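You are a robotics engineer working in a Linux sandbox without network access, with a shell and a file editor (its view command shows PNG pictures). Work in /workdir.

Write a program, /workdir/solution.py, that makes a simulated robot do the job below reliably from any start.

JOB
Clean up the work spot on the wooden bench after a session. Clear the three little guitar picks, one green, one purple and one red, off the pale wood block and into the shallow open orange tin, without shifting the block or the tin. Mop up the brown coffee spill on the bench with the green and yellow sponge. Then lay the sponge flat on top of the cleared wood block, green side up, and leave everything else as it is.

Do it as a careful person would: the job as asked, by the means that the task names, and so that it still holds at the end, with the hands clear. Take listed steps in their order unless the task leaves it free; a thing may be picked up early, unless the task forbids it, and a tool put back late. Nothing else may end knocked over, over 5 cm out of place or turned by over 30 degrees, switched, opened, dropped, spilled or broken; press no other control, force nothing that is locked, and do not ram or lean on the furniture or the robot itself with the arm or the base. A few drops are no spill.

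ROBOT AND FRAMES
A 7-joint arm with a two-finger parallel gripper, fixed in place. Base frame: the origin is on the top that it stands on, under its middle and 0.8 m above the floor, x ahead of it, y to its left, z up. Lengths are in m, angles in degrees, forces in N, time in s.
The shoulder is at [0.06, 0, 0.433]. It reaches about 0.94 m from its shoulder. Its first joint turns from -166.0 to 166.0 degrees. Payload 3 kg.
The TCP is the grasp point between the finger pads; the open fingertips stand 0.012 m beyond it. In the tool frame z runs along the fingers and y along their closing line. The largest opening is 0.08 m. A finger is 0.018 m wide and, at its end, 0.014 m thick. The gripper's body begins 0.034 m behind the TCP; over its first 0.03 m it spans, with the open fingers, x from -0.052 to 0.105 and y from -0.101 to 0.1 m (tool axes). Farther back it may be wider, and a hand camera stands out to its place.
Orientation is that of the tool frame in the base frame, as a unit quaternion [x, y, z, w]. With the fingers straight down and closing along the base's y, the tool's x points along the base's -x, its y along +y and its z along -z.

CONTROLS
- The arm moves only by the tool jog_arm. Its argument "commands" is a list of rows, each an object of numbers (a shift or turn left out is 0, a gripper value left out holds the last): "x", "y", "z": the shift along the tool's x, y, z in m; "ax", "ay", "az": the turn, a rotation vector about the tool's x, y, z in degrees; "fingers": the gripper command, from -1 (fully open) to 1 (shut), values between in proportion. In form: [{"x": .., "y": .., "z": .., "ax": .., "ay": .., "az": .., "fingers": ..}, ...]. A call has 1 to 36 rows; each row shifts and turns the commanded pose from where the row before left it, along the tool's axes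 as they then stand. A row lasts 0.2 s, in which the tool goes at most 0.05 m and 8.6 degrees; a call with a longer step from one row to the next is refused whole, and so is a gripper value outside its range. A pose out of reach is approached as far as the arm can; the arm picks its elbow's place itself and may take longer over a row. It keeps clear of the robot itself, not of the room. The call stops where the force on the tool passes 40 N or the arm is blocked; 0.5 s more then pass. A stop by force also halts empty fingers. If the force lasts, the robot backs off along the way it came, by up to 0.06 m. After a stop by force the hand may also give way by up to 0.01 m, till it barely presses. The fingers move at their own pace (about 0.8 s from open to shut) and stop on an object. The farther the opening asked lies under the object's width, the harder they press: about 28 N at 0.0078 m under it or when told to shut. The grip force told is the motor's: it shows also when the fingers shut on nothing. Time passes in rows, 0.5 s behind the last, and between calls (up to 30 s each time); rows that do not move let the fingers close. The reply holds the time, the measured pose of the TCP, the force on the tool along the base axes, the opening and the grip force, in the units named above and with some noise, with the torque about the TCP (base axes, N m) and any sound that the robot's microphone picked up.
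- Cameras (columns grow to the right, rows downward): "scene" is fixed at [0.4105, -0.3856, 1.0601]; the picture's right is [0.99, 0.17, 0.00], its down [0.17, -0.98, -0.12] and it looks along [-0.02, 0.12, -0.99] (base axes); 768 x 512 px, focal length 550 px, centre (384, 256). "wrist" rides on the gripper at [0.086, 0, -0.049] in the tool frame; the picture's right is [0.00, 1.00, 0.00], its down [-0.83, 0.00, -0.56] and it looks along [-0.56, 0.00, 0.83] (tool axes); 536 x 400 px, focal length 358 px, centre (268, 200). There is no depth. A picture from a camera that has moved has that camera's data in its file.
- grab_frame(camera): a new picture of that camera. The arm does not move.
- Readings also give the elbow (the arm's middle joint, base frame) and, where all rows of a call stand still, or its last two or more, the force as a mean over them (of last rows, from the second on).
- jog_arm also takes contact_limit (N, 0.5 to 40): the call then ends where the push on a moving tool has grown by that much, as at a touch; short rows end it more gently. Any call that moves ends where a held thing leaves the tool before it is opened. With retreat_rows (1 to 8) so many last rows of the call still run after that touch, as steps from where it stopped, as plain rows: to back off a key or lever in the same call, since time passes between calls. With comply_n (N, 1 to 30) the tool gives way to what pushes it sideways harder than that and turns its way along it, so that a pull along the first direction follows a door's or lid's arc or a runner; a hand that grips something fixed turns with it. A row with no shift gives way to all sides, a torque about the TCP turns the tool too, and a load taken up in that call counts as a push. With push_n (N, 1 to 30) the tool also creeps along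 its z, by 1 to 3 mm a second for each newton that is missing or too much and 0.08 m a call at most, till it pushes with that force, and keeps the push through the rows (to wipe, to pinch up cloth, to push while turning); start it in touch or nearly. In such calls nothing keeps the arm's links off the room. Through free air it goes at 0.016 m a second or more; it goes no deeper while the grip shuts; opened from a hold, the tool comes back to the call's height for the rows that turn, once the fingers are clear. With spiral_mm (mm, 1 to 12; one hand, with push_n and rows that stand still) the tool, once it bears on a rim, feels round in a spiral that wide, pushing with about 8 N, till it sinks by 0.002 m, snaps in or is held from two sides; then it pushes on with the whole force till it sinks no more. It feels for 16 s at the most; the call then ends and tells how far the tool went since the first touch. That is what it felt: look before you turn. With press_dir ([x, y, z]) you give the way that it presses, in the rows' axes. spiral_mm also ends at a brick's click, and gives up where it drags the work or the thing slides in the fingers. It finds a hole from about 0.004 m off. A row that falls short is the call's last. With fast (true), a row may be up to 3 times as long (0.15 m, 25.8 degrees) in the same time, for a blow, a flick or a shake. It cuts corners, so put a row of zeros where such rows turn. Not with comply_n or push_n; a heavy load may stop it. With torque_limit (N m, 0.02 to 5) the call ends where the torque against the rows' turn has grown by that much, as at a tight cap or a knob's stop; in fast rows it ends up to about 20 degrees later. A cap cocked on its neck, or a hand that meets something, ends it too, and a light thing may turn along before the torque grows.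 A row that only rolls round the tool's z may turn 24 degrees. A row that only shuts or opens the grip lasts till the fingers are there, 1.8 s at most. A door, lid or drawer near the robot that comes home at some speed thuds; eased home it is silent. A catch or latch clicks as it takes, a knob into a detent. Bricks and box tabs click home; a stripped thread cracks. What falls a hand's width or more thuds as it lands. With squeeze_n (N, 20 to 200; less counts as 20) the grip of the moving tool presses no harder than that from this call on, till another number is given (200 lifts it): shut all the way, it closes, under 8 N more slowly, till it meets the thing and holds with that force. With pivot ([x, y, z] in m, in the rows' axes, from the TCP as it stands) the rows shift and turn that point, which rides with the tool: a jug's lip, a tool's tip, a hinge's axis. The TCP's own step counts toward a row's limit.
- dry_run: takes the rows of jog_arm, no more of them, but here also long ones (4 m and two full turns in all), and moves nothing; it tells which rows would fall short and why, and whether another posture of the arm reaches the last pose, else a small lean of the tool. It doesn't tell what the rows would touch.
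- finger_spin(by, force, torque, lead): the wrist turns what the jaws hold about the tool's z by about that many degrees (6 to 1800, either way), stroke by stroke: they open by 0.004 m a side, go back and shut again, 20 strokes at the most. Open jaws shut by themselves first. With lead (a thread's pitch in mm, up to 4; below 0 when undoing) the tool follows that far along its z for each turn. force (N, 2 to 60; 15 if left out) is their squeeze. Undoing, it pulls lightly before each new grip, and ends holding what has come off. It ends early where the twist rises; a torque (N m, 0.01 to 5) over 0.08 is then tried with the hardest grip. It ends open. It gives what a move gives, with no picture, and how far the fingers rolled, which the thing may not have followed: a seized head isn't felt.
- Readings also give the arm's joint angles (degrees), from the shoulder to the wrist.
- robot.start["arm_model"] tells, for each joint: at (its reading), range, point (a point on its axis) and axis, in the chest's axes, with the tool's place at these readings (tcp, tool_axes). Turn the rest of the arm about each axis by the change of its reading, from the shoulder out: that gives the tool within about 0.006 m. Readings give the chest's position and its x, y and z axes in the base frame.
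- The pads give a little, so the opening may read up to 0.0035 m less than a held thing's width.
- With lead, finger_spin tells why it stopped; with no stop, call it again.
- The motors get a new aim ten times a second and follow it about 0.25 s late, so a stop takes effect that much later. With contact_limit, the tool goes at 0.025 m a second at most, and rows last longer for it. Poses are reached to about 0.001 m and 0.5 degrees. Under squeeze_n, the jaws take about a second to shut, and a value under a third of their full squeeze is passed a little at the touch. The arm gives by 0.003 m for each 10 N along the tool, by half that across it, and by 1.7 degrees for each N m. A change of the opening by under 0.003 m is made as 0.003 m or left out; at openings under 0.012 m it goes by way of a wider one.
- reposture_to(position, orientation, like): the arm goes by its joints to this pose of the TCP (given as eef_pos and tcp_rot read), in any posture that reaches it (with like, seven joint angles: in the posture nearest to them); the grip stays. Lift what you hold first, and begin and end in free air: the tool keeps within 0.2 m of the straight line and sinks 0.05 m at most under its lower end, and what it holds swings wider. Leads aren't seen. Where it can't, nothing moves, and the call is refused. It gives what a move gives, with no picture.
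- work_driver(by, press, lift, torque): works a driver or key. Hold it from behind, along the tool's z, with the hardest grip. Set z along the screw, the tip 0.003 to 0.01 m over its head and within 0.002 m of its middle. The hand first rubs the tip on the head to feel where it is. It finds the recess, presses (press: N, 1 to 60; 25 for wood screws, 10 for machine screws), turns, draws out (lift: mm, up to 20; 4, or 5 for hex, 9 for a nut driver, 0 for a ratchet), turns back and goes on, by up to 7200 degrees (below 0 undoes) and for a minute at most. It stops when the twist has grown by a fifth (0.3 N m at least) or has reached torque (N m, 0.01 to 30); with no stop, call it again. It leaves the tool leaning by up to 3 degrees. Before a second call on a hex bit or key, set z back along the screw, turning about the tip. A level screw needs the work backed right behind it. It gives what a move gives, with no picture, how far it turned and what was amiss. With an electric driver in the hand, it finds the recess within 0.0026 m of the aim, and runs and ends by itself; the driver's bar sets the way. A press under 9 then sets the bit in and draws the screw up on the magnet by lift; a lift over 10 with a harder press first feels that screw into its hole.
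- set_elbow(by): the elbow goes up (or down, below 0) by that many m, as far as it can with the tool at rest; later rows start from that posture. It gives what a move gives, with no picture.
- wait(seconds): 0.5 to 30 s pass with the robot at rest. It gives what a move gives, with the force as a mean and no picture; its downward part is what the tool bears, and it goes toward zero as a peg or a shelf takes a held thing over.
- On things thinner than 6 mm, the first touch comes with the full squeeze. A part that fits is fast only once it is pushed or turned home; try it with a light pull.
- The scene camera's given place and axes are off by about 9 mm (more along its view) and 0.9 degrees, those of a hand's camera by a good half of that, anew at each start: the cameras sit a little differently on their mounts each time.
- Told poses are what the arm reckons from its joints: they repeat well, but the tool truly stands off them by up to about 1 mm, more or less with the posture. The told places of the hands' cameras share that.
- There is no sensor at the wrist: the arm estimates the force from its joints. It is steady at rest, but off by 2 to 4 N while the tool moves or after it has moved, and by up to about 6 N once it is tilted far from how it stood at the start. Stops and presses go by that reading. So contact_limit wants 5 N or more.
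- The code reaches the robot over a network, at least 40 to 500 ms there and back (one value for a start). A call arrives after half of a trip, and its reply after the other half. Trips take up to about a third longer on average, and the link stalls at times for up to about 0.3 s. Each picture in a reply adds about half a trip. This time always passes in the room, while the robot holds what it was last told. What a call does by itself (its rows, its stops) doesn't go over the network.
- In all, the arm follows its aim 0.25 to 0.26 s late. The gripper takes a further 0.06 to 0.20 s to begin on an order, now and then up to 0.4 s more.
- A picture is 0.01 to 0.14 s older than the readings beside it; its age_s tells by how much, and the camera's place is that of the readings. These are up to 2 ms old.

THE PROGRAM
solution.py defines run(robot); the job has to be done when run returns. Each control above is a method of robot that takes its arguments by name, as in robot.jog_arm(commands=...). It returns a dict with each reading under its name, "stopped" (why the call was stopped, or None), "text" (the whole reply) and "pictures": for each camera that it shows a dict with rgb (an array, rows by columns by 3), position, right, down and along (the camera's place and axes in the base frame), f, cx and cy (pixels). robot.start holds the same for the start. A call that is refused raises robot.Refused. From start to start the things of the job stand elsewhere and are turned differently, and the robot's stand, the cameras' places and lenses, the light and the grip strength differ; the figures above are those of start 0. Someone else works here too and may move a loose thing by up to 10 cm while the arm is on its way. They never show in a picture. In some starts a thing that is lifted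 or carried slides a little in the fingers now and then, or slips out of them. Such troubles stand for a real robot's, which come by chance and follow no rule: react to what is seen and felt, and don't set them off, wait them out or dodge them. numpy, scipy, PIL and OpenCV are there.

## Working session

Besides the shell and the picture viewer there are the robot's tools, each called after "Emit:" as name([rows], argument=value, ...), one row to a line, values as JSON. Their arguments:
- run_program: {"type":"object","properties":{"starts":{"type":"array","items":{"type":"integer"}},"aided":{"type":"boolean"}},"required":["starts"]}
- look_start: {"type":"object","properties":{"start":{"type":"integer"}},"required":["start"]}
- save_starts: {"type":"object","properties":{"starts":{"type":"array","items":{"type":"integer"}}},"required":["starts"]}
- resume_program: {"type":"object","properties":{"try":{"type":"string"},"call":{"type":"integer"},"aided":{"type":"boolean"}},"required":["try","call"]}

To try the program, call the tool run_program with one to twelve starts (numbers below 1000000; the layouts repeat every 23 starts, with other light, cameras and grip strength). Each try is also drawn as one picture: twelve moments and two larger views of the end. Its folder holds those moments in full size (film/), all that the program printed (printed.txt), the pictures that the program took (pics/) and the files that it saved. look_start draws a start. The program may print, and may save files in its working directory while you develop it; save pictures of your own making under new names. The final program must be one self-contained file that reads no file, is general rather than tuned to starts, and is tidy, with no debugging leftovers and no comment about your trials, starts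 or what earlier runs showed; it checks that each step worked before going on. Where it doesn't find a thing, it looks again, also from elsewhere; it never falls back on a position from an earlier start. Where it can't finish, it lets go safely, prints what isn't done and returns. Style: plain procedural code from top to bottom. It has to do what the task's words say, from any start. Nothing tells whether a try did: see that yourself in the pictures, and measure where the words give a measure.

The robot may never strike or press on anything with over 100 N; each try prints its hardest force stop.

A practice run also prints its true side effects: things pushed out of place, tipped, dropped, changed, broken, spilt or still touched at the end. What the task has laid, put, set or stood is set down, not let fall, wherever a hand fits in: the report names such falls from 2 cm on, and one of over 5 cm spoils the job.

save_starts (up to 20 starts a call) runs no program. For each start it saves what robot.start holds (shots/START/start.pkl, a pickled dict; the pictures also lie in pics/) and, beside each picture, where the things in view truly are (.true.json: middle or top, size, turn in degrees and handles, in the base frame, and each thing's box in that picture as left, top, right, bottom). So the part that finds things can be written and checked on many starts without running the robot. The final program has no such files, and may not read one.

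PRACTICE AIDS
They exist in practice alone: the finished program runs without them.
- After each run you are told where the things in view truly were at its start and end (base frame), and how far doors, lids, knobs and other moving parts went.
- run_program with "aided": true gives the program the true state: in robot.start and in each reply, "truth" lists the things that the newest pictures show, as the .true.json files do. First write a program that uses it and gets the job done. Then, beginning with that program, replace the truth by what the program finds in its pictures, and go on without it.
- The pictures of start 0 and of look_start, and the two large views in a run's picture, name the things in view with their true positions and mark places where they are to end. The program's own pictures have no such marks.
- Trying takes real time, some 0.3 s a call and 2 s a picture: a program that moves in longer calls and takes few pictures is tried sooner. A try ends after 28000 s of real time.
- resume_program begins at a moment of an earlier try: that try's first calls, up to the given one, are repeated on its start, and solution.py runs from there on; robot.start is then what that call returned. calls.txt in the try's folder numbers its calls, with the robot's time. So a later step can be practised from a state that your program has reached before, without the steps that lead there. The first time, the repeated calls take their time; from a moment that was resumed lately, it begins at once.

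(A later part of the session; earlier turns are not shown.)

```bash
cd /workdir/work && cat p4_job.py
```

```text
# ---------------------------------------------------------------- the block and the cameras

def pick_clusters(view):
    """Groups of differently coloured, pick-like patches that could share the block, best first."""
    picks = [pick for pick in see_picks(view, rough=True) if 0.2 < distance(pick["xy"], SHOULDER) < 0.9]
    clusters = []
    for pick in picks:
        near = [other for other in picks[::-1] if distance(other["xy"], pick["xy"]) < 0.085]
        members = list({other["colour"]: other for other in near}.values())
        clusters.append({"xy": np.mean([member["xy"] for member in members], 0), "picks": members,
                         "score": sum(2 - member["misfit"] for member in members)})
    clusters.sort(key=lambda cluster: -cluster["score"])
    return [cluster for index, cluster in enumerate(clusters) if cluster["score"] > 2.3
            and all(distance(cluster["xy"], other["xy"]) > 0.08 for other in clusters[:index])]


def match_picks(picks, others):
    """For each pick the same one among the others, or None; the two views may be a little off."""
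    best, best_score = [None] * len(picks), 0.0
    for pick, other in itertools.product(picks, others):
        shift, matches, score = other["xy"] - pick["xy"], [], 0.0
        for one in picks:
            match = min(others, key=lambda near: distance(near["xy"], one["xy"] + shift))
            same = (distance(match["xy"], one["xy"] + shift) < 0.007
                    and abs(wrap(match["yaw"] - one["yaw"])) < 12)
            matches.append(match if same else None)
            score += same * (1 + 0.5 * (match["colour"] == one["colour"]))
        if score > best_score and np.linalg.norm(shift) < 0.03:
            best, best_score = matches, score
    return best


def fit_mount(views, sightings):
    """The shift and turn of the hand's camera at which all views agree on the picks' places."""
    spread, level = np.array([0.005] * 3 + [0.009] * 3), BLOCK[2] + PICK_THICKNESS / 2
    tracks = list(zip(*(match_picks(max(sightings, key=len), picks) for picks in sightings)))

    def misses(mount):
        result = [[]]
        for track in tracks:
            places = np.array([to_plane(remount(view, mount), pick["pixel"], level)
                               for view, pick in zip(views, track) if pick is not None])
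            if len(places) > 2:
                result.append((places - places.mean(0)).ravel() / 0.0003)
        return np.concatenate(result)

    def softened(mount):
        errors = misses(mount)
        return np.concatenate([mount / spread, errors / (1 + errors ** 2) ** 0.25])

    mount = least_squares(softened, np.zeros(6), x_scale=spread).x
    agreeing = np.abs(misses(mount)) < 2.5
    return mount if agreeing.sum() >= 8 and agreeing.mean() > 0.7 else None


def picks_on_block_level(view):
    return [pick for pick in see_picks(view) if BLOCK[2] / 2 < pick["z"] < BLOCK[2] + 0.025]


def survey_block(job, xy):
    """Look at the picks from four sides, to set the hand's camera right and find the block."""
    views, sightings = [], []
    for twist, height in ((180, 0.16), (95, 0.12), (190, 0.075), (275, 0.12)):
        views.append(look_at(job, xy, BLOCK[2], height, twists=[twist]))
        sightings.append(picks_on_block_level(views[-1]))
        if not sightings[0]:
            return None
        if len(sightings[-1]) >= len(sightings[0]):
            xy = np.mean([pick["xy"] for pick in sightings[-1]], 0)
    mount = fit_mount(views, sightings)
    if mount is None:
        return None
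    job["mount"] = mount
    views = [remount(view, mount) for view in views]
    last = max(reversed(range(len(views))), key=lambda index: len(sightings[index]))
    picks = [dict(pick, xy=to_plane(views[last], pick["pixel"], BLOCK[2])) for pick in sightings[last]]

    def under_picks(middles, yaw):
        return np.all([outside(dict(pick, yaw=yaw), BLOCK, middles) < 0 for pick in picks], 0)

    guess = {"xy": np.mean([pick["xy"] for pick in picks], 0), "yaw": 0.0}
    job["block"] = dict(fit_box(views, guess, BLOCK, 0.075, 90, under_picks), z=0.0)
    job["along_bench"] = job["block"]["yaw"]
    return views, picks


def survey(job):
    """Find the block by the picks on it, and the other things roughly."""
    start = job["robot"].start
    start_view = scene_view(job, start["pictures"]["scene"], start)
    job["scene_middle"] = to_plane(start_view, start_view["centre"], 0.0)
    result = None
    for view in itertools.chain([start_view], far_views(job, None)):
        for cluster in pick_clusters(view)[:2]:
            swing_to(job, heading(cluster["xy"] - SHOULDER[:2]), distance(cluster["xy"], SHOULDER))
            result = survey_block(job, cluster["xy"])
            if result is not None:
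                break
        if result is not None:
            break
    else:
        raise Unfinished("the picks weren't found")
    views, picks = result
    shifts = [pick["xy"] - glimpse["xy"] for pick in picks for glimpse in cluster["picks"]
              if pick["colour"] == glimpse["colour"]]
    if "arm" in view and shifts and np.linalg.norm(np.median(shifts, 0)) < 0.05:
        job["scene_shift"] = at_height(np.median(shifts, 0), 0.0)
    job["calibrated"] = True
    start_view = scene_view(job, start["pictures"]["scene"], start)
    for view in [start_view, *views]:
        note_free_space(job, view)
    for view in (start_view, look(job, "scene")):
        for name, see in (("tin", see_tin), ("sponge", see_sponge), ("spill", see_spill)):
            thing = see(view)
            if thing is not None and job[name] is None:
                job[name] = dict(thing, z=0.0)


def find_block(job):
    """Find the cleared block anew by its edges."""
    for _ in range(3):
        aim = job["block"]
        views = [look_at(job, aim["xy"], BLOCK[2], 0.16, twists=[twist]) for twist in (270, 180, 95)]
        job["block"] = dict(fit_box(views, aim, BLOCK, 0.11, 45), z=0.0)
        if distance(job["block"]["xy"], aim["xy"]) < 0.02:
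            return
    raise Unfinished("the block wasn't found")


# ---------------------------------------------------------------- the picks

def loose_picks(job, view, rough=False):
    """The picks outside the tin that the view shows, each on the block or on the bench."""
    picks = []
    for pick in see_picks(view, rough):
        on_block = to_plane(view, pick["pixel"], BLOCK[2] + PICK_THICKNESS / 2)
        on_bench = to_plane(view, pick["pixel"], PICK_THICKNESS / 2)
        in_tin = outside(job["tin"], TIN, to_plane(view, pick["pixel"], TIN_FLOOR)) < 0
        if pick["z"] > BLOCK[2] / 2 and outside(job["block"], BLOCK, on_block) < 0.004:
            picks.append(dict(pick, xy=on_block, z=BLOCK[2]))
        elif not in_tin and (rough or abs(pick["z"]) < BLOCK[2] / 2):
            picks.append(dict(pick, xy=on_bench, z=0.0))
    return picks


def search_picks(job):
    """Look for picks that have got astray."""
    checked = []
    for view in far_views(job, (job["block"]["xy"] + job["tin"]["xy"]) / 2):
        for glimpse in loose_picks(job, view, rough=True):
            xy = glimpse["xy"]
            if distance(xy, job["block"]["xy"]) < 0.45 and all(distance(xy, old) > 0.04 for old in checked):
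                checked.append(xy)
                picks = loose_picks(job, look_at(job, xy, 0.0, 0.15))
                if picks:
                    return picks
    return []


def plan_pinch(job, pick, picks):
    """The best way to take a pick by its edges: the pose, the pick's width there, and a cost."""
    outline = from_frame(pick, PICK_OUTLINE)
    neighbours = [from_frame(other, PICK_OUTLINE) for other in picks if other is not pick]
    poses, widths, costs = [], [], []
    for yaw in pick["yaw"] + np.arange(1, 360, 2.0):
        frame = {"xy": pick["xy"], "yaw": yaw}
        along, across = in_frame(frame, outline).T
        touching = (across < across.min() + 0.0006, across > across.max() - 0.0006)
        frame["xy"] = from_frame(frame, (np.mean([along[side].mean() for side in touching]),
                                         (across.min() + across.max()) / 2))
        tips = from_frame(frame, finger_points(np.ptp(across) + 0.007)[:, :2])
        room = min((outside_outline(other, tips).min() for other in neighbours), default=1.0)
        # Parallel to one of its long flanks a pick sits firmest.
        skew = abs(wrap(yaw + 90 - pick["yaw"], 180))
        cost = np.interp(skew, (0, 23, 34, 60, 72, 90), (1.0, 0, 2.5, 4, 2.5, 2))
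        cost += np.interp(room, (-0.01, 0, 0.002, 0.005), (30, 8, 2, 0))
        cost += sum(3 for colour, failed in job["failed"] if colour == pick["colour"] and abs(wrap(yaw - failed, 180)) < 12)
        if pick["z"] > 0:
            overhang = outside(job["block"], BLOCK, tips).reshape(2, -1).min(1).max()
            cost += np.interp(overhang, (-0.005, 0.002), (0, 1.5))
        poses.append([*frame["xy"], pick["z"] + FINGERTIP, yaw, 0])
        widths.append(np.ptp(across))
        costs.append(cost)
    poses = np.array(poses)
    ignore = ("block",) if pick["z"] > 0 else ()
    costs = np.array(costs) + turning_cost(job, poses) + pick["misfit"]
    costs += rate_poses(job, poses, finger_points(0.032), ignore, lift=0.006) / 2
    best = np.argmin(costs)
    return poses[best], widths[best], costs[best]


def take_pick(job, picks):
    """Pinch the pick that is easiest to take and lift it; tells whether it is held."""
    pick = min(picks, key=lambda pick: plan_pinch(job, pick, picks)[2])
    for attempt in range(4):
        pose, width, cost = plan_pinch(job, pick, picks)
        if np.isinf(cost):
            raise Unfinished("the fingers can't get at a pick")
        hover = above(job, pose, 0.05)
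        if attempt and distance(hover, job["pose"]) < 0.008 and abs(wrap(hover[3] - job["pose"][3])) < 10:
            break
        travel(job, hover)
        picks = loose_picks(job, look(job))
        if not picks:
            return False
        pick = min(picks, key=lambda other: distance(other["xy"], pick["xy"]))
    else:
        return False
    set_opening(job, width + 0.007)
    move(job, [raised(pose, 0.007)], step=0.02)
    touched = touch_down(job, raised(pose, 0.006), pose[2] - 0.005, 0.001)
    if touched and job["pose"][2] > pose[2] + 0.0008:
        touched = touch_down(job, raised(pose, job["pose"][2] - pose[2]), pose[2] - 0.005, 0.001)
    if touched and job["pose"][2] < pose[2] + 0.003:
        # A hard squeeze would make the pick jump out, so the fingers close only a little under its width.
        set_opening(job, width - 0.0034)
        if job["reading"]["gripper_force"] < 5 and width > 0.026:
            set_opening(job, 0.021)
    if is_gripping(job):
        points = (at_height(from_frame(pick, PICK_OUTLINE), pick["z"]) - pose[:3]) @ tool_axes(pose)
        job["held"] = {"name": "pick", "points": points, "from": pose}
    else:
        set_opening(job, width + 0.007)
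    rise(job, 0.03)
    if job["held"] is None:
        job["failed"].append((pick["colour"], pose[3]))
    return job["held"] is not None


def plan_release(job, covered):
    """The pose at which the held pick is let go: low in the tin, and beside the others if it can be."""
    tin = job["tin"]
    options = grid(np.linspace(-0.028, 0.028, 9), np.linspace(-0.021, 0.021, 7), (0.002, 0.011),
                   np.arange(0, 360, 15), (0, -12, 15, 25))
    poses = np.column_stack([from_frame(tin, options[:, :2]), 0 * options[:, 2],
                             tin["yaw"] + options[:, 3], options[:, 4]])
    parts = np.vstack([finger_points(job["opening"] + 0.011), job["held"]["points"]])
    placed = place_points(poses, parts)
    poses[:, 2] = TIN_FLOOR + options[:, 2] - placed[..., 2].min(1)
    room = -outside(tin, TIN, placed).max(1) - TIN_WALL
    fits = room > 0.003
    poses, options, room = poses[fits], options[fits], room[fits]
    costs = np.abs(poses[:, 4]) / 12 + options[:, 2] / 0.006 + np.interp(room, (0.003, 0.007), (1.5, 0))
    if len(covered):
        apart = distance(poses[:, None], covered[None]).min(1)
        costs += np.interp(apart, (0, 0.016), (2.5, 0))
    costs += np.interp(distance(poses, tin["xy"]), (0, 0.025), (0.5, 0))
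    costs += turning_cost(job, poses) + rate_poses(job, poses, parts, ("tin",), lift=0.025)
    if np.isinf(costs.min()):
        raise Unfinished("the hand can't get into the tin")
    return poses[np.argmin(costs)]


def check_tin(job):
    tin = find(job, "tin", see_tin)
    job["in_tin"], covered = see_tin_contents(tin["view"], tin)
    return covered


def put_pick(job):
    """Set the held pick down in the tin."""
    for _ in range(3):
        covered = check_tin(job)
        if job["held"] is None or not is_gripping(job):
            break
        pose = plan_release(job, covered)
        travel(job, raised(pose, 0.06))
        if job["held"] is None:
            break
        move(job, [raised(pose, 0.025)])
        if not touch_down(job, raised(pose, 0.024), pose[2], 0.005) or job["pose"][2] < pose[2] + 0.006:
            job["delivered"] += is_gripping(job)
            set_opening(job, job["opening"] + 0.011)
            job["held"] = None
        rise(job, 0.025)
        rise(job, 0.035)
        if job["held"] is None:
            break
    else:
        raise Unfinished("the pick can't be set down in the tin")
    job["held"] = None
    set_opening(job, OPEN)
    check_tin(job)


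def clear_picks(job):
    check_tin(job)
    for _ in range(14):
        picks = loose_picks(job, look_at(job, job["block"]["xy"], BLOCK[2], 0.12))
        if not picks and job["in_tin"] < len(PICK_COLOURS):
            picks = search_picks(job)
        if not picks:
            if max(job["in_tin"], job["delivered"]) < len(PICK_COLOURS):
                raise Unfinished("a pick wasn't found")
            return
        if take_pick(job, picks):
            put_pick(job)
        else:
            set_opening(job, OPEN)
    raise Unfinished("a pick won't stay in the fingers")


# ---------------------------------------------------------------- the sponge

def sponge_points(pitch):
    """A sponge that is held with this pitch, in the tool's axes."""
    points = box_points((-SPONGE[0] / 2, SPONGE[0] / 2), (-SPONGE[1] / 2, SPONGE[1] / 2),
                        (-SPONGE_HOLD, SPONGE[2] - SPONGE_HOLD), spacing=0.015)
    return points @ tool_axes(np.array([0, 0, 0, 0, pitch], float))


def plan_grasp(job, sponge, pitch_costs):
    """The best pose to hold a sponge across its width, with one of these pitches, and its cost."""
    options = grid((0, 180), list(pitch_costs))
    poses = np.array([[*sponge["xy"], sponge["z"] + SPONGE_HOLD, sponge["yaw"] + turn, pitch]
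                      for turn, pitch in options], float)
    costs = rate_poses(job, poses, finger_points(OPEN), ("sponge",)) + turning_cost(job, poses)
    costs += [pitch_costs[pitch] for _, pitch in options]
    return poses[np.argmin(costs)], costs.min()


def plan_drag(job, pitch_costs):
    """Two poses between which the fingertips draw the sponge to where it can be grasped."""
    sponge, best, best_cost = job["sponge"], None, np.inf
    # The way to any of these places stays on the bench.
    aims = [job[name]["xy"] for name in ("block", "tin", "spill")]
    for aim in aims + [(one + other) / 2 for one, other in itertools.combinations(aims, 2)]:
        way = towards(heading(aim - sponge["xy"]))
        inward = np.abs(way @ turn2(sponge["yaw"])) / (np.array(SPONGE[:2]) / 2 - 0.014)
        spot = sponge["xy"] + way / inward.max()
        for length in (0.05, 0.07, 0.09, 0.12):
            cost = plan_grasp(job, dict(sponge, xy=sponge["xy"] + way * (length - 0.015)), pitch_costs)[1]
            slide = np.array([[*sponge["xy"] + way * part, SPONGE_HOLD, sponge["yaw"], 0]
                              for part in np.linspace(0.01, length, 6)])
            hit, risk = clashes(job, slide, sponge_points(0), 0.012, ("sponge",))
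            cost = min(cost, 12) + 50 * hit.any() + np.sqrt(risk.max()) + length / 0.05
            if cost > best_cost:
                continue
            starts = np.array([[*spot, SPONGE[2] + FINGERTIP - 0.005, yaw, pitch]
                               for yaw in range(0, 360, 15) for pitch in (0, 15, 25, 35)])
            ends = starts + (*way * length, 0, 0, 0)
            costs = cost + starts[:, 4] / 25 + turning_cost(job, starts)
            costs += sum(rate_poses(job, poses, finger_points(0.012), ("sponge",), 0.02) / 2 for poses in (starts, ends))
            if costs.min() < best_cost:
                best, best_cost = (starts[np.argmin(costs)], ends[np.argmin(costs)]), costs.min()
    if best_cost > 50:
        raise Unfinished("the hand can't get at the sponge")
    return best


def drag_sponge(job, pitch_costs):
    start, end = plan_drag(job, pitch_costs)
    set_opening(job, 0.012)
    travel(job, raised(start, 0.045))
    move(job, [raised(start, 0.018)])
    touch_down(job, raised(start, 0.017), start[2] - 0.003, 0.003)
    move(job, [raised(end, job["pose"][2] - end[2])], step=0.008)
    rise(job, 0.04)
    set_opening(job, OPEN)
    job["sponge"]["xy"] = job["sponge"]["xy"] + end[:2] - start[:2]


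def take_sponge(job, pitch_costs):
    """Grasp the sponge and lift it, first drawing it out if the hand can't get round it."""
    set_opening(job, OPEN)
    for _ in range(8):
        sponge = find(job, "sponge", see_sponge)
        pose, cost = plan_grasp(job, sponge, pitch_costs)
        if np.isinf(cost):
            drag_sponge(job, pitch_costs)
            continue
        travel(job, raised(pose, 0.07))
        seen = see_sponge(look(job))
        if seen is None or distance(seen["xy"], sponge["xy"]) > 0.007 or abs(wrap(seen["yaw"] - sponge["yaw"], 180)) > 7:
            job["sponge"] = seen or sponge
            continue
        move(job, [raised(pose, 0.035)])
        if not touch_down(job, raised(pose, 0.034), pose[2], 0.005) or job["pose"][2] < pose[2] + 0.004:
            set_opening(job, SPONGE_SQUEEZED)
        if is_gripping(job):
            job["held"] = {"name": "sponge", "points": sponge_points(pose[4]), "from": pose}
            job["sponge"] = None
        else:
            set_opening(job, OPEN)
        rise(job, 0.035)
        if job["held"] is not None:
            return
        job["sponge"] = sponge
        set_opening(job, OPEN)
    raise Unfinished("the sponge can't be grasped")


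def lost_sponge(job):
    """Whether the sponge has slipped out; then it is to be looked for under the hand."""
    if job["held"] is not None and is_gripping(job):
        return False
    job["held"] = None
    if job["sponge"] is None:
        job["sponge"] = {"xy": job["pose"][:2].copy(), "yaw": job["pose"][3], "z": 0.0}
        rise(job, 0.05)
        set_opening(job, OPEN)
    return True


def set_sponge_down(job, pose):
    """Lower the sponge to the pose and let go if it comes to rest there; tells whether it did."""
    travel(job, raised(pose, 0.03))
    if lost_sponge(job):
        return False
    level = pose[2] - SPONGE_HOLD
    rests = touch_down(job, raised(pose, 0.029), level + FINGERTIP + 0.002, 0.004)
    rests = rests and job["pose"][2] < pose[2] + 0.018
    if rests:
        set_opening(job, OPEN)
        job["held"], job["sponge"] = None, {"xy": pose[:2], "yaw": pose[3], "z": level}
    rise(job, 0.04)
    return rests


def on_block(job):
    return dict(job["block"], z=BLOCK[2])


# ---------------------------------------------------------------- the spill

def plan_wipe(job, stain, pitch):
    """A loop of poses that rubs the sponge over all of the stain's points, and its cost."""
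    parts = np.vstack([sponge_points(pitch), finger_points(SPONGE_SQUEEZED)])
    middle = (stain.min(0) + stain.max(0)) / 2
    shifts = grid(*[np.linspace(-0.024, 0.024, 5)] * 2)
    shifts = shifts[np.argsort(np.linalg.norm(shifts, axis=1), kind="stable")]
    spokes, parts_of_way = towards(np.arange(0, 360, 30)), np.linspace(0, 1, 6)
    best, best_cost = None, np.inf
    for yaw in np.arange(0, 360, 15):
        def poses_at(places):
            return np.column_stack([places, np.tile((SPONGE_HOLD - 0.004, yaw, pitch), (len(places), 1))])

        free = np.isfinite(rate_poses(job, poses_at(middle + shifts), parts, ("sponge",)))
        if not free.any():
            continue
        home, frame = middle + shifts[np.argmax(free)], {"xy": middle, "yaw": yaw}
        local = in_frame(frame, stain)
        rim = local[(local @ spokes.T).argmax(0)]
        ends = from_frame(frame, rim - np.clip(rim, (-0.028, -0.016), (0.028, 0.016)) + 0.008 * spokes)
        rays = home + (ends - home)[:, None] * parts_of_way[:, None]
        costs = rate_poses(job, poses_at(rays.reshape(-1, 2)), parts, ("sponge",), 0.0).reshape(rays.shape[:2])
        last = np.cumprod(np.isfinite(costs), 1).sum(1) - 1
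        loop = rays[np.arange(len(rays)), last]
        rubs = sum(outside({"xy": place, "yaw": yaw}, SPONGE, stain) < -0.006 for place in loop)
        path = poses_at(np.vstack([home, loop]))
        cost = 150 * np.mean(1 - np.minimum(rubs, 3) / 3) + costs[np.arange(len(rays)), last].mean() / 2
        cost += turning_cost(job, path[0]) / 2
        if cost < best_cost:
            best, best_cost = path, cost
    return best, best_cost


def wipe(job, path):
    home, loop = path[0], list(path[1:])
    travel(job, raised(home, 0.035))
    if lost_sponge(job):
        return
    touch_down(job, raised(home, 0.034), FINGERTIP + 0.004, 0.004)
    for _ in range(3):
        if not is_gripping(job):
            break
        poses = [raised(pose, job["pose"][2] - pose[2]) for pose in loop * 2 + [home]]
        down = [float(value) for value in np.array([0, 0, -1]) @ tool_axes(home)]
        follow(job, poses, step=0.014, push_n=6, press_dir=down)
    move(job, [raised(home, 0.035)], step=0.02)


def remaining_stain(job):
    """The points of the spill's place that are still stained; the sponge hides half of each view."""
    spill, stain = job["spill"], []
    for slant in (9.0, 22.0):
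        stain.append(see_stain(look_at(job, spill["xy"], 0.0, 0.17, slant=slant), spill))
    return np.vstack(stain)


def mop_spill(job):
    spill = find(job, "spill", see_spill)
    stain = box_points(*zip(spill["outline"].min(0), spill["outline"].max(0)), spacing=0.004)
    stain = stain[outside_outline(spill["outline"], stain) < 0.002]
    for _ in range(5):
        if job["held"] is None:
            costs = {pitch: plan_wipe(job, stain, pitch)[1] + abs(pitch) / 12 for pitch in SPONGE_PITCHES
                     if np.isfinite(plan_grasp(job, on_block(job), {pitch: 0})[1])}
            if np.isinf(min(costs.values(), default=np.inf)):
                raise Unfinished("the sponge can't be brought to the spill")
            take_sponge(job, {pitch: cost for pitch, cost in costs.items() if cost < min(costs.values()) + 3})
        path, _ = plan_wipe(job, stain, job["held"]["from"][4])
        if path is None:
            raise Unfinished("the sponge can't be brought to the spill")
        job["rest"] = raised(path[0], 0.004)
        wipe(job, path)
        if lost_sponge(job):
            continue
        stain = remaining_stain(job)
        lost_sponge(job)
        if len(stain) < 12:
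            return
    raise Unfinished("a stain is left")


# ---------------------------------------------------------------- the sponge on the block

def block_is_still_there(job, pose):
    """Check the block's edges in the strips of two views that the held sponge leaves free."""
    block, twist = job["block"], to_polar(pose)[3]
    frame = {"xy": block["xy"], "yaw": pose[3]}
    views = [look_at(job, from_frame(frame, spot), BLOCK[2], 0.14, twists=[twist], slant=15.0)
             for spot in ((-0.06, 0.04), (0.06, -0.04))]
    here, anywhere = (fit_box(views, block, BLOCK, reach, 6) for reach in (0.008, 0.06))
    return here["score"] > max(2.5, anywhere["score"] - 0.5)


def lay_sponge(job):
    block_is_fresh = False
    for _ in range(7):
        if job["held"] is None:
            sponge = find(job, "sponge", see_sponge)
            along, across = np.abs(in_frame(job["block"], sponge["xy"]))
            askew = abs(wrap(sponge["yaw"] - job["block"]["yaw"], 180))
            if sponge["z"] > BLOCK[2] / 2 and along < 0.025 and across < 0.008 and askew < 12:
                return
            if sponge["z"] < BLOCK[2] / 2:
                find_block(job)
                block_is_fresh = True
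            take_sponge(job, {pitch: abs(pitch) / 12 for pitch in SPONGE_PITCHES
                              if np.isfinite(plan_grasp(job, on_block(job), {pitch: 0})[1])})
        pose, cost = plan_grasp(job, on_block(job), {job["held"]["from"][4]: 0})
        laid = (np.isfinite(cost) and (block_is_fresh or block_is_still_there(job, pose))
                and set_sponge_down(job, pose))
        if not laid and not lost_sponge(job):
            set_sponge_down(job, np.append(job["rest"][:4], job["held"]["from"][4]))
    raise Unfinished("the sponge doesn't stay on the block")


# ---------------------------------------------------------------- the job

def last_check(job):
    check_tin(job)
    if max(job["in_tin"], job["delivered"]) < len(PICK_COLOURS):
        raise Unfinished("a pick is missing from the tin")


def let_go(job):
    """Put back whatever is held, and raise the open hand."""
    if job["held"] is not None and is_gripping(job):
        pose = job["held"]["from"]
        travel(job, raised(pose, 0.03))
        touch_down(job, raised(pose, 0.029), pose[2] - 0.004, 0.004)
        set_opening(job, min(OPEN, job["opening"] + 0.04))
    job["held"] = None
    rise(job, max(0.0, 0.06 - job["pose"][2]))
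    rise(job, max(0.0, 0.2 - job["pose"][2]))


def run(robot):
    job = {"robot": robot, "opening": OPEN, "held": None, "calibrated": False,
           "mount": np.zeros(6), "scene_shift": np.zeros(3), "along_bench": None,
           "heights": np.full(MAP_COUNT[0] * MAP_COUNT[1], MAP_LEVELS[-1]),
           "block": None, "tin": None, "sponge": None, "spill": None,
           "in_tin": 0, "delivered": 0, "failed": []}
    take_reading(job, robot.start)
    steps = [(survey, "finding the things"), (clear_picks, "putting the picks into the tin"),
             (mop_spill, "mopping up the spill"), (lay_sponge, "laying the sponge on the block"),
             (last_check, "the last check")]
    try:
        while steps:
            steps[0][0](job)
            steps.pop(0)
        print("Done: the picks are in the tin, the spill is mopped up and the sponge lies on the block.")
    except (Unfinished, robot.Refused) as trouble:
        print(f"Stopped, as {trouble}. Not done: " + "; ".join(name for _, name in steps) + ".")
    try:
        let_go(job)
    except (Unfinished, robot.Refused) as trouble:
        print(f"The hand couldn't be drawn back, as {trouble}.")
```

```bash
cd /workdir; ls runs; cat work/lay.py; cat work/t_plan.py; cat work/ed.py; cat work/lg.sh; cat work/pics.py
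```

```text
003_start8
004_start8
005_start8
006_start0
006_start1
006_start10
006_start12
006_start14
006_start16
006_start18
006_start19
006_start22
006_start5
007_start22
007_start8
008_start8
009_start8
010_start8
011_start8
012_start0
012_start10
012_start12
012_start18
012_start22
012_start5
013_start18
014_start18
exec(open('/workdir/work/p1_head.py').read()+open('/workdir/work/p2_see.py').read())
from sheet import load,truth
def layout(s):
    T=truth(s)+truth(s,'wrist')+(truth(s+23) if s+23<40 else [])
    def g(n):
        l=[t for t in T if t['name']==n]; return l[0] if l else None
    return g
if __name__=='__main__':
  for s in range(23):
    g=layout(s); b=g('wood block'); fr={'xy':np.array(b['centre'][:2]),'yaw':b['yaw']}
    d=g('backup drive')
    sp=see_spill(make_view(load(s)['pictures']['scene'])) or (s+23<40 and see_spill(make_view(load(s+23)['pictures']['scene'])))
    def f(n):
        t=g(n); return '   --      ' if t is None else '%5.2f %5.2f'%tuple(in_frame(fr,np.array(t['centre'][:2])))
    print('%2d'%s,'yaw%5.0f'%b['yaw'],'mug',f('mug'),'met',f('metronome'),'drv',f('backup drive'),'egg',f('egg shaker'),'| tin',f('orange pick tin'),'spo',f('sponge'),'spill',sp and '%5.2f %5.2f'%tuple(in_frame(fr,sp['xy'])),'base %5.2f %5.2f'%tuple(in_frame(fr,np.array([.06,0]))))
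import sys,time
exec(open('final.py').read())
from sheet import load,truth
def fake(s):
    st=load(s); T=truth(s)+truth(s,'wrist')+(truth(s+23) if s+23<40 else [])
    g=lambda n:[t for t in T if t['name']==n]
    job={"robot":None,"opening":OPEN,"held":None,"calibrated":True,"mount":np.zeros(6),"scene_shift":np.zeros(3),"heights":np.full(MAP_COUNT[0]*MAP_COUNT[1],MAP_LEVELS[-1]),"block":None,"tin":None,"sponge":None,"spill":None,"in_tin":0,"delivered":0,"failed":[],"along_bench":None}
    take_reading(job,st)
    b=g('wood block')[0]; job['block']={'xy':np.array(b['centre'][:2]),'yaw':b['yaw'],'z':0.}
    job["along_bench"]=b["yaw"]
    if g('orange pick tin'): t=g('orange pick tin')[0]; job['tin']={'xy':np.array(t['centre'][:2]),'yaw':t['yaw']+90,'z':0.}
    t=g('sponge')[0]; C=np.array(t['corners'])[:,:2]; job['sponge']={'xy':np.array(t['centre'][:2]),'yaw':heading(max([C[1]-C[0],C[2]-C[1]],key=np.linalg.norm)),'z':0.}
    picks=[{'xy':np.array(x['centre'][:2])+turn2(x['yaw'])@[0,0.00245],'yaw':x['yaw'],'z':BLOCK[2],'misfit':.2,'colour':str(i)} for i,x in enumerate(g('guitar pick')[:3])]
    for k in (s,s+23):
        if k>=40: continue
        job['scene_shift']=np.zeros(3); v=scene_view(job,load(k)['pictures']['scene'],load(k))
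        o=see_tin(v); n='tin'
        if o is None or job['tin'] is None: o=see_sponge(v); n='sponge'
        job['scene_shift']=at_height(job[n]['xy']-o['xy'],0); v=scene_view(job,load(k)['pictures']['scene'],load(k)); note_free_space(job,v)
        job['spill']=job['spill'] or see_spill(v)
    return job,picks
def P(p): q=to_polar(p); return 'r%.3f z%.3f tw%.0f p%.0f'%tuple(q[1:])
if __name__=='__main__':
  for s in map(int,sys.argv[1:]) if sys.argv[1:] else range(23):
    job,picks=fake(s); t0=time.time(); job['pose']=from_polar(np.array([0,.4,.2,200,0.]))
    o='%2d '%s+' '.join('%.1f'%plan_pinch(job,p,picks)[2] for p in picks)
    if job['tin']:
        job['held']={'name':'pick','points':at_height(PICK_OUTLINE,FINGERTIP)}; job['opening']=.021
        try: o+=' | rel '+P(plan_release(job,[]))
        except Unfinished as e: o+=' | '+str(e)
        job['held']=None
    t1=time.time()
    spill=job['spill']; stain=box_points(*zip(spill["outline"].min(0), spill["outline"].max(0)), spacing=0.004); stain = stain[outside_outline(spill["outline"], stain) < 0.002]
    W={p:plan_wipe(job,stain,p) for p in SPONGE_PITCHES}
    o+=' | wipe '+' '.join('%.1f'%w[1] for w in W.values())+' lay '+''.join('y' if np.isfinite(plan_grasp(job,on_block(job),{p:0})[1]) else 'n' for p in SPONGE_PITCHES)
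    c={p:w[1]+abs(p)/12 for p,w in W.items()}; c={p:x for p,x in c.items() if x<min(c.values())+3}
    g=plan_grasp(job,job['sponge'],c)
    if np.isfinite(g[1]): o+=' | grasp '+P(g[0])+' %.1f'%g[1]+' W '+P(W[int(g[0][4])][0][0])
    elif job['tin']:
        try: d=plan_drag(job,c); o+=' | drag '+P(d[0])+' -> '+P(d[1])
        except Unfinished as e: o+=' | '+str(e)
    print(o,'%.0f+%.0fs'%(t1-t0,time.time()-t1),flush=True)
def sub(fn,old,new,cnt=1):
    s=open(fn).read(); assert s.count(old)>=1,(fn,old)
    if cnt: assert s.count(old)==cnt,(old,s.count(old))
    open(fn,'w').write(s.replace(old,new))
def between(fn,a,b,new):
    s=open(fn).read(); i=s.index(a); j=s.index(b,i+1); open(fn,'w').write(s[:i]+new+s[j:])
#!/bin/bash
# lg.sh run from to : compact log between call numbers
f=$(ls -d /workdir/runs/$1* | head -1)/log.txt
awk -v a=$2 -v b=$3 '/^#/{n=substr($1,2)+0} n>=a&&n<=b' $f | sed -e 's/ PIC \(wrist\|scene\).*/ PIC \1/' -e "s/\['mean force.*\]//" -e 's/stopped in row \([0-9]*\): the force on the tool changed.*ask/TOUCH\1/' -e 's/; the commanded pose.\{0,20\}//' -e 's/, /,/g' -e 's/jog_ //' -e 's/misfit/mf/g' -e 's/cut:False,//g' -e 's/ *([0-9.]*s)//' | cut -c1-${4:-200}
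import glob,re,sys
def piclist(d):
    """[(call number, camera, file stem, following log lines)]"""
    fs=sorted(f[:-4] for f in glob.glob(d+'/pics/*.png') if not f.split('/')[-1].startswith('000_'))
    L=open(d+'/log.txt').read().split('\n'); out=[]
    for i,l in enumerate(L):
        m=re.match(r'#(\d+) PIC (\w+)',l)
        if m:
            nxt=[]
            for x in L[i+1:]:
                if x.startswith('#'): break
                nxt.append(x)
            out.append([int(m.group(1)),m.group(2),None,'\n'.join(nxt),l])
    assert len(out)==len(fs),(len(out),len(fs))
    for o,f in zip(out,fs): o[2]=f
    return out
if __name__=='__main__':
    from mont import mont
    d=glob.glob('/workdir/runs/'+sys.argv[1]+'*')[0]; P=piclist(d); sel=sys.argv[4:]
    fs=[p[2]+'.png' for p in P if str(p[0]) in sel or any(not s.isdigit() and s in p[3] for s in sel)]
    print([(p[0],p[2].split('/')[-1][:3]) for p in P if p[2]+'.png' in fs])
    mont(fs,'/workdir/work/o.png',int(sys.argv[2]),scale=float(sys.argv[3]))
```

View /workdir/start0/pics/000_scene.png

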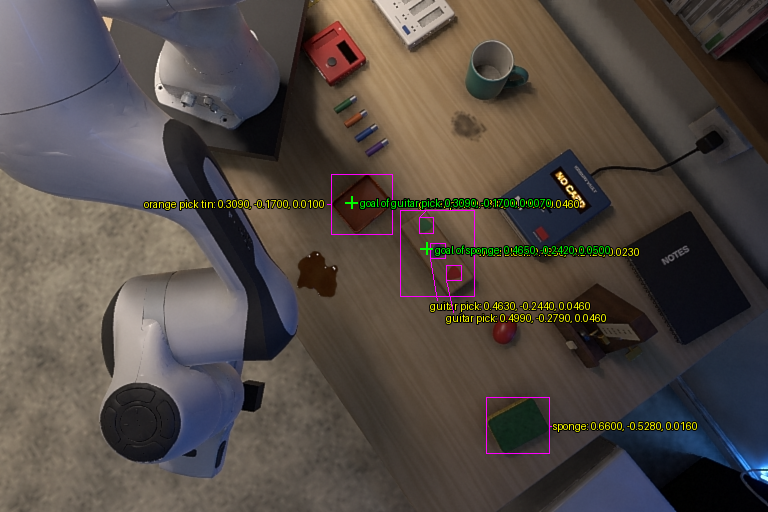

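```bash
cd /workdir/work && for r in 012_start0 012_start10 012_start22 012_start12 012_start5 011_start8; do echo $r; grep -o "^#[0-9]* PIC.*" ../runs/$r/log.txt | python3 -c "
import sys,re
last={}
for l in sys.stdin:
    for n in ('wood b','orange'):
        m=re.search(r\"\('%s', (\[[^\]]*\]), ([-0-9.]*)\)\"%n,l)
        if m and (m.group(1),m.group(2))!=last.get(n): last[n]=(m.group(1),m.group(2)); print('  ',l.split()[0],n,*last[n])
"; done
cat > t_bow.py <<'E'
import numpy as np
U,F=.3266,.3928
def ik(r,z):
    wo,wu=r-.088,z+.207-.433; s=np.hypot(wo,wu)
    a=np.arccos((U*U+s*s-F*F)/(2*U*s)); w=np.arccos((F*F+s*s-U*U)/(2*F*s)); sl=np.arctan2(wo,wu)
    return np.array([sl-a,sl+w])
def fk(q): return U*np.sin(q[0])+F*np.sin(q[1])+.088, U*np.cos(q[0])+F*np.cos(q[1])+.433-.207
for z in (.06,.15,.28):
  for d in (.12,.2):
    print(z,d,[round(1000*(fk((ik(r,z)+ik(r+d,z))/2)[1]-z)) for r in (.3,.4,.5,.77-d)])
E
python3 t_bow.py
```

```text
012_start0
   #4 wood b [0.465, -0.242, 0.023] -45.0
   #4 orange [0.309, -0.17, 0.01] 140.0
   #24 wood b [0.466, -0.243, 0.023] -45.0
   #64 wood b [0.468, -0.243, 0.023] -45.0
012_start10
   #4 wood b [0.341, 0.084, 0.023] -135.0
   #4 orange [0.402, 0.304, 0.01] -50.0
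   #25 wood b [0.34, 0.082, 0.023] -135.0
   #65 wood b [0.34, 0.082, 0.022] -135.0
012_start22
   #4 wood b [0.6, 0.091, 0.023] 0.0
   #4 orange [0.622, -0.031, 0.01] 43.0
012_start12
   #4 wood b [0.175, -0.359, 0.023] 135.0
   #4 orange [0.399, -0.45, 0.01] 128.0
   #24 wood b [0.175, -0.36, 0.023] 135.0
012_start5
   #4 wood b [0.325, 0.508, 0.023] 45.0
   #4 orange [0.21, 0.18, 0.01] -149.0
   #64 wood b [0.325, 0.508, 0.022] 45.0
011_start8
   #4 wood b [0.576, 0.08, 0.023] 0.0
   #4 orange [0.544, 0.181, 0.01] 0.0
   #33 orange [0.544, 0.181, 0.01] -1.0
   #53 orange [0.544, 0.181, 0.01] 0.0
   #64 wood b [0.575, 0.08, 0.023] 0.0
0.06 0.12 [-4, -3, -2, -3]
0.06 0.2 [-10, -7, -6, -8]
0.15 0.12 [-1, 0, 0, -1]
0.15 0.2 [-1, -1, -1, -1]
0.28 0.12 [6, 4, 3, 3]
0.28 0.2 [14, 9, 7, 7]
```

```bash
cd /workdir/work && ./lg.sh 012_start0 13 26 210; ./lg.sh 012_start0 53 66 210
```

```text
#13 PIC wrist
  = see_tin  -> {xy:[0.3089,-0.1704],yaw:50.08,z:0,mf:0.7009}
  = see_tin_contents  -> [1,arr(104,2)]
#14 6  t31.3 [0.4535,-0.2568,0.1637] y239 p-0 F [0.2,0.6,0.5] op 0.0799 g 0.1 q [-55,20,19,142,-18,21,-79]   
#15 PIC wrist
  = loose_picks  -> [{yaw:315.7,z:0.045,mf:0.1485,colour:purple,xy:[0.4652,-0.2422]},{yaw:315.2,z:0.045,mf:0.1541,colour:red,xy:[0.5011,-0.2773]},{yaw:220.7,z:0.045,mf:0.1793,colour:green,xy:[0.4343,-0.198]}]
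>> take_pick
  = pinch purple [[0.4675,-0.2413,0.0573,608.6535,0.0],0.02439,0.1822] skew 23
  = pinch red [[0.5033,-0.2764,0.0573,608.2373,0.0],0.02439,0.1922] skew 23
  = pinch green [[0.4364,-0.199,0.0573,287.6524,0.0],0.02439,0.3941] skew 23
  = pinch purple [[0.4675,-0.2413,0.0573,608.6535,0.0],0.02439,0.1822] skew 23
#16 4  t33.7 [0.4675,-0.2422,0.1078] y249 p-0 F [0.4,1.1,-0.7] op 0.0799 g 0.1 q [-49,30,14,138,-28,14,-79]   
#17 PIC wrist
  = loose_picks  -> [{yaw:315.6,z:0.045,mf:0.123,colour:purple,xy:[0.4651,-0.2418]},{yaw:315.3,z:0.045,mf:0.1446,colour:red,xy:[0.501,-0.2769]},{yaw:220.6,z:0.045,mf:0.2236,colour:green,xy:[0.4339,-0.1975]}]
  = pinch purple [[0.4673,-0.241,0.0573,608.6,0.0],0.02439,0.1239] skew 23
#18 1  t35.6 [0.4674,-0.242,0.108] y249 p0 F [0.4,1.0,-1.0] op 0.0314 g 0.0 q [-49,30,14,138,-28,14,-79]   
#19 3  t36.8 [0.4675,-0.2415,0.0642] y249 p-0 F [1.0,1.1,-1.1] op 0.0314 g 0.0 q [-44,37,8,135,-31,10,-76]   
#20 13  cont t39.3 [0.4672,-0.2411,0.0576] y248 p-0 F [-0.2,-0.2,-0.1] op 0.0314 g 0.1 q [-44,38,8,134,-31,9,-76] TOUCH10  
#21 1  t40.3 [0.4671,-0.2411,0.0575] y248 p-0 F [-0.3,-0.8,-0.4] op 0.0238 g 8.4 q [-44,38,8,134,-31,9,-76]   
#22 2  t41.3 [0.4675,-0.2405,0.0879] y248 p-0 F [0.2,-0.4,0.1] op 0.0238 g 7.9 q [-47,33,11,137,-29,12,-77]   
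  = take_pick  -> True
>> put_pick
#23 7  t43.5 [0.2942,-0.1929,0.1304] y236 p0 F [-0.4,-0.6,-1.5] op 0.0238 g 8.2 q [-45,13,-3,168,-34,-1,-70]   
#24 PIC wrist
  = see_tin  -> {xy:[0.3091,-0.1703],yaw:50.02,z:0,mf:0.7593}
  = see_tin_contents  -> [1,arr(89,2)]
  = plan_release  -> [0.3136,-0.165,0.0183,275.016,0.0]
#25 7  t46.1 [0.3136,-0.1648,0.0788] y-85 p-0 F [0.9,-0.6,-0.9] op 0.0238 g 7.8 q [-23,29,-22,160,-56,-13,-81]   
#26 1  t46.8 [0.3136,-0.1659,0.0427] y-85 p0 F [0.5,-1.0,0.5] op 0.0238 g 8.9 q [-15,40,-26,157,-50,-22,-82]   
#53 PIC wrist
  = see_tin  -> {xy:[0.3086,-0.1706],yaw:50.1,z:0,mf:0.7425}
  = see_tin_contents  -> [4,arr(439,2)]
  = put_pick  -> None
#54 6  t80.4 [0.454,-0.2568,0.1643] y239 p0 F [0.1,0.4,-0.7] op 0.0795 g 0.0 q [-56,20,20,142,-19,21,-78]   
#55 PIC wrist
  = loose_picks  -> [{yaw:315,z:0.045,mf:0.1471,colour:red,xy:[0.5022,-0.2777]}]
>> take_pick
  = pinch red [[0.5044,-0.2769,0.0573,608.0459,0.0],0.02439,0.1861] skew 23
  = pinch red [[0.5044,-0.2769,0.0573,608.0459,0.0],0.02439,0.1861] skew 23
#56 4  t82.3 [0.505,-0.2781,0.1082] y248 p0 F [0.8,0.1,0.4] op 0.0795 g 0.0 q [-51,34,15,129,-26,20,-82]   
#57 PIC wrist
  = loose_picks  -> [{yaw:315.4,z:0.045,mf:0.1382,colour:red,xy:[0.502,-0.2776]}]
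  = pinch red [[0.5042,-0.2768,0.0573,608.4407,0.0],0.02439,0.1389] skew 23
#58 1  t84.2 [0.5046,-0.2779,0.1083] y248 p0 F [1.0,-0.3,0.1] op 0.0314 g 0.1 q [-51,34,15,129,-26,20,-81]   
#59 3  t85.3 [0.5036,-0.276,0.064] y248 p-0 F [-0.4,0.3,0.2] op 0.0314 g 0.1 q [-48,41,12,126,-28,16,-80]   
#60 13  cont t88.1 [0.505,-0.2773,0.0575] y249 p-0 F [0.9,0.7,0.0] op 0.0314 g 0.1 q [-48,42,12,125,-29,16,-80] TOUCH11  
#61 1  t89.0 [0.5049,-0.2774,0.0577] y249 p-0 F [1.1,0.3,0.2] op 0.0238 g 9.0 q [-48,42,12,125,-29,16,-80]   
#62 2  t90.0 [0.5046,-0.2766,0.0876] y249 p0 F [0.9,-0.3,-0.8] op 0.0238 g 8.9 q [-49,37,14,127,-27,19,-81]   
  = take_pick  -> True
>> put_pick
#63 8  t92.4 [0.2988,-0.1938,0.1297] y246 p-0 F [0.2,0.5,-1.8] op 0.0205 g 0.0 q [-49,14,-1,167,-38,-1,-78] stopped in row 8: the held thing left the tool
#64 PIC wrist
  = see_tin  -> {xy:[0.309,-0.1708],yaw:50.15,z:0,mf:0.6936}
  = see_tin_contents  -> [4,arr(464,2)]
#65 1  t94.0 [0.2989,-0.1938,0.1296] y246 p-0 F [0.2,0.6,-1.7] op 0.0799 g 0.1 q [-49,14,-1,167,-38,-1,-78]   
#66 1  t94.8 [0.3001,-0.1957,0.1301] y250 p-0 F [-0.1,0.8,-1.5] op 0.0799 g 0.1 q [-51,14,1,166,-39,0,-81]   
```

```bash
cd /workdir/work && ls ../runs/012_start0; ./lg.sh 012_start0 64 92 170; grep -c "held thing left" ../runs/012_*/log.txt; grep -h "held thing left" ../runs/012_*/log.txt | cut -c1-170
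```

```text
calls.txt
film
film.png
job.pkl
log.txt
pics
printed.txt
solution.py
#64 PIC wrist
  = see_tin  -> {xy:[0.309,-0.1708],yaw:50.15,z:0,mf:0.6936}
  = see_tin_contents  -> [4,arr(464,2)]
#65 1  t94.0 [0.2989,-0.1938,0.1296] y246 p-0 F [0.2,0.6,-1.7] op 0.0799 g 0.1 q [-49,14,-1,167,-38,-1,-78]   
#66 1  t94.8 [0.3001,-0.1957,0.1301] y250 p-0 F [-0.1,0.8,-1.5] op 0.0799 g 0.1 q [-51,14,1,166,-39,0,-81]   
#67 PIC wrist
  = see_tin  -> {xy:[0.309,-0.1706],yaw:50.2,z:0,mf:0.691}
  = see_tin_contents  -> [4,arr(459,2)]
  = put_pick  -> None
#68 6  t97.1 [0.4607,-0.2593,0.1648] y259 p0 F [-0.6,-0.5,0.0] op 0.0799 g 0.1 q [-58,21,22,140,-22,22,-96]   
#69 PIC wrist
  = loose_picks  -> []
  = clear_picks  -> None
>> mop_spill
#70 8  t99.9 [0.2276,-0.3379,0.1305] y225 p0 F [0.3,-0.3,0.2] op 0.0799 g 0.0 q [-74,17,6,157,-17,5,-96]   
#71 PIC wrist
  = see_spill  -> {xy:[0.2473,-0.3176],yaw:7.341,length:0.08627,z:0}
  = plan_wipe [arr(384,2),0] -> [arr(13,5),0.1788]
  = plan_wipe [arr(384,2),15] -> [arr(13,5),0.1788]
  = plan_wipe [arr(384,2),25] -> [arr(13,5),0.2361]
  = plan_wipe [arr(384,2),-12] -> [arr(13,5),0.1788]
>> take_sponge
#72 1  t104.5 [0.2285,-0.3384,0.1296] y225 p0 F [-0.1,0.0,1.1] op 0.0799 g 0.0 q [-74,17,6,157,-18,5,-96]   
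#73 13  t108.2 [0.6373,-0.5414,0.1291] y229 p0 F [0.0,-1.1,0.0] op 0.0799 g 0.1 q [-48,74,12,44,-12,63,-88]   
#74 PIC wrist
  = see_sponge  -> {xy:[0.6598,-0.5289],yaw:37.6,z:0,mf:1.161}
  = grasp {0:0.1788,15:1.429,25:2.319,-12:1.179} [[0.6598,-0.5289,0.024,37.5972,0.0],inf]
>> drag_sponge
  = plan_drag  -> [[0.644,-0.5208,0.0393,255.0,15.0],[0.5995,-0.498,0.0393,255.0,15.0]]
#75 1  t111.1 [0.6371,-0.5413,0.1291] y229 p-0 F [0.5,0.0,-0.8] op 0.0116 g 0.0 q [-48,74,12,45,-12,62,-88]   
#76 6  t113.0 [0.6442,-0.521,0.0845] y255 p15 F [0.8,0.6,-1.5] op 0.0116 g 0.1 q [-43,71,6,58,-26,47,-99]   
#77 1  t114.0 [0.6439,-0.52,0.057] y255 p15 F [-0.6,0.4,-0.1] op 0.0116 g 0.1 q [-43,75,6,55,-26,46,-99]   
#78 8  cont t116.3 [0.645,-0.522,0.0432] y255 p15 F [-0.3,1.5,2.7] op 0.0116 g 0.1 q [-42,78,5,52,-26,46,-99] TOUCH8e  
#79 7  t118.3 [0.5988,-0.4971,0.0433] y255 p15 F [1.1,1.4,4.1] op 0.0119 g 0.3 q [-44,66,3,76,-29,35,-94]   
#80 2  t119.3 [0.5986,-0.4973,0.0803] y255 p15 F [-1.0,0.9,-1.7] op 0.0116 g 0.1 q [-44,61,4,79,-29,37,-95]   
#81 1  t120.6 [0.5988,-0.4975,0.0805] y255 p15 F [-0.1,0.8,-0.6] op 0.0799 g 0.0 q [-44,61,4,79,-29,37,-95]   
  = drag_sponge  -> None
#82 4  t122.1 [0.6089,-0.5306,0.1297] y256 p-0 F [0.2,-0.3,-0.8] op 0.0799 g 0.0 q [-53,64,15,63,-16,55,-113]   
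#83 PIC wrist
  = see_sponge  -> {xy:[0.648,-0.525],yaw:39.44,z:0,mf:1.199}
  = grasp {0:0.1788,15:1.429,25:2.319,-12:1.179} [[0.648,-0.525,0.024,39.441,0.0],inf]
>> drag_sponge
  = plan_drag  -> [[0.6325,-0.517,0.0393,255.0,0.0],[0.5881,-0.494,0.0393,255.0,0.0]]
#84 1  t124.6 [0.6084,-0.5311,0.1304] y255 p0 F [0.7,-0.2,-0.5] op 0.0116 g 0.1 q [-53,64,15,64,-16,54,-112]   
#85 3  t125.8 [0.6328,-0.517,0.0845] y255 p-0 F [-0.1,0.2,-0.2] op 0.0116 g 0.1 q [-50,73,14,54,-16,55,-111]   
#86 1  t126.7 [0.6327,-0.5172,0.0566] y255 p-0 F [-1.0,0.4,-0.4] op 0.0116 g 0.1 q [-49,78,14,50,-16,54,-111]   
#87 8  cont t129.1 [0.6332,-0.518,0.0432] y255 p0 F [-0.1,0.2,3.7] op 0.0116 g 0.1 q [-49,80,13,46,-16,55,-112] TOUCH8e  
#88 7  t131.1 [0.5882,-0.4932,0.043] y254 p-0 F [2.0,-0.4,1.9] op 0.0119 g 0.9 q [-53,67,13,74,-18,41,-109]   
#89 2  t132.2 [0.5877,-0.4924,0.0815] y254 p0 F [-0.7,-0.7,-0.3] op 0.0116 g 0.0 q [-53,62,13,77,-17,44,-109]   
#90 1  t133.5 [0.5878,-0.4923,0.0815] y254 p-0 F [-0.7,-0.7,-0.3] op 0.0799 g 0.1 q [-53,62,13,77,-17,44,-109]   
  = drag_sponge  -> None
#91 5  t135.2 [0.6044,-0.5281,0.1301] y-87 p-0 F [0.4,0.4,-1.0] op 0.0799 g 0.1 q [-55,64,17,65,-19,54,-128]   
#92 PIC wrist
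  = see_sponge  -> {xy:[0.604,-0.5017],yaw:38.08,z:0,mf:1.998}
  = grasp {0:0.1788,15:1.429,25:2.319,-12:1.179} [[0.604,-0.5017,0.024,218.0797,0.0],0.4582]
../runs/012_start0/log.txt:1
../runs/012_start10/log.txt:0
../runs/012_start12/log.txt:0
../runs/012_start18/log.txt:0
../runs/012_start22/log.txt:0
../runs/012_start5/log.txt:2
#63 jog_ 8  t92.4 [0.2988, -0.1938, 0.1297] y246 p-0 F [0.2, 0.5, -1.8] op 0.0205 g 0.0 q [-49, 14, -1, 167, -38, -1, -78] stopped in row 8: the held thing left the tool;
#85 jog_ 1  t146.0 [0.4147, 0.3901, 0.0238] y-31 p-0 F [0.4, -1.5, 2.0] op 0.042 g 6.7 q [24, 50, 18, 119, -47, 18, -67] stopped in row 1: the held thing left the tool; t
#86 jog_ 2  t147.1 [0.4146, 0.3897, 0.0585] y-31 p-0 F [-1.9, -1.9, 0.7] op 0.0415 g 6.5 q [21, 44, 21, 123, -45, 20, -69] stopped in row 2: the held thing left the tool;
```

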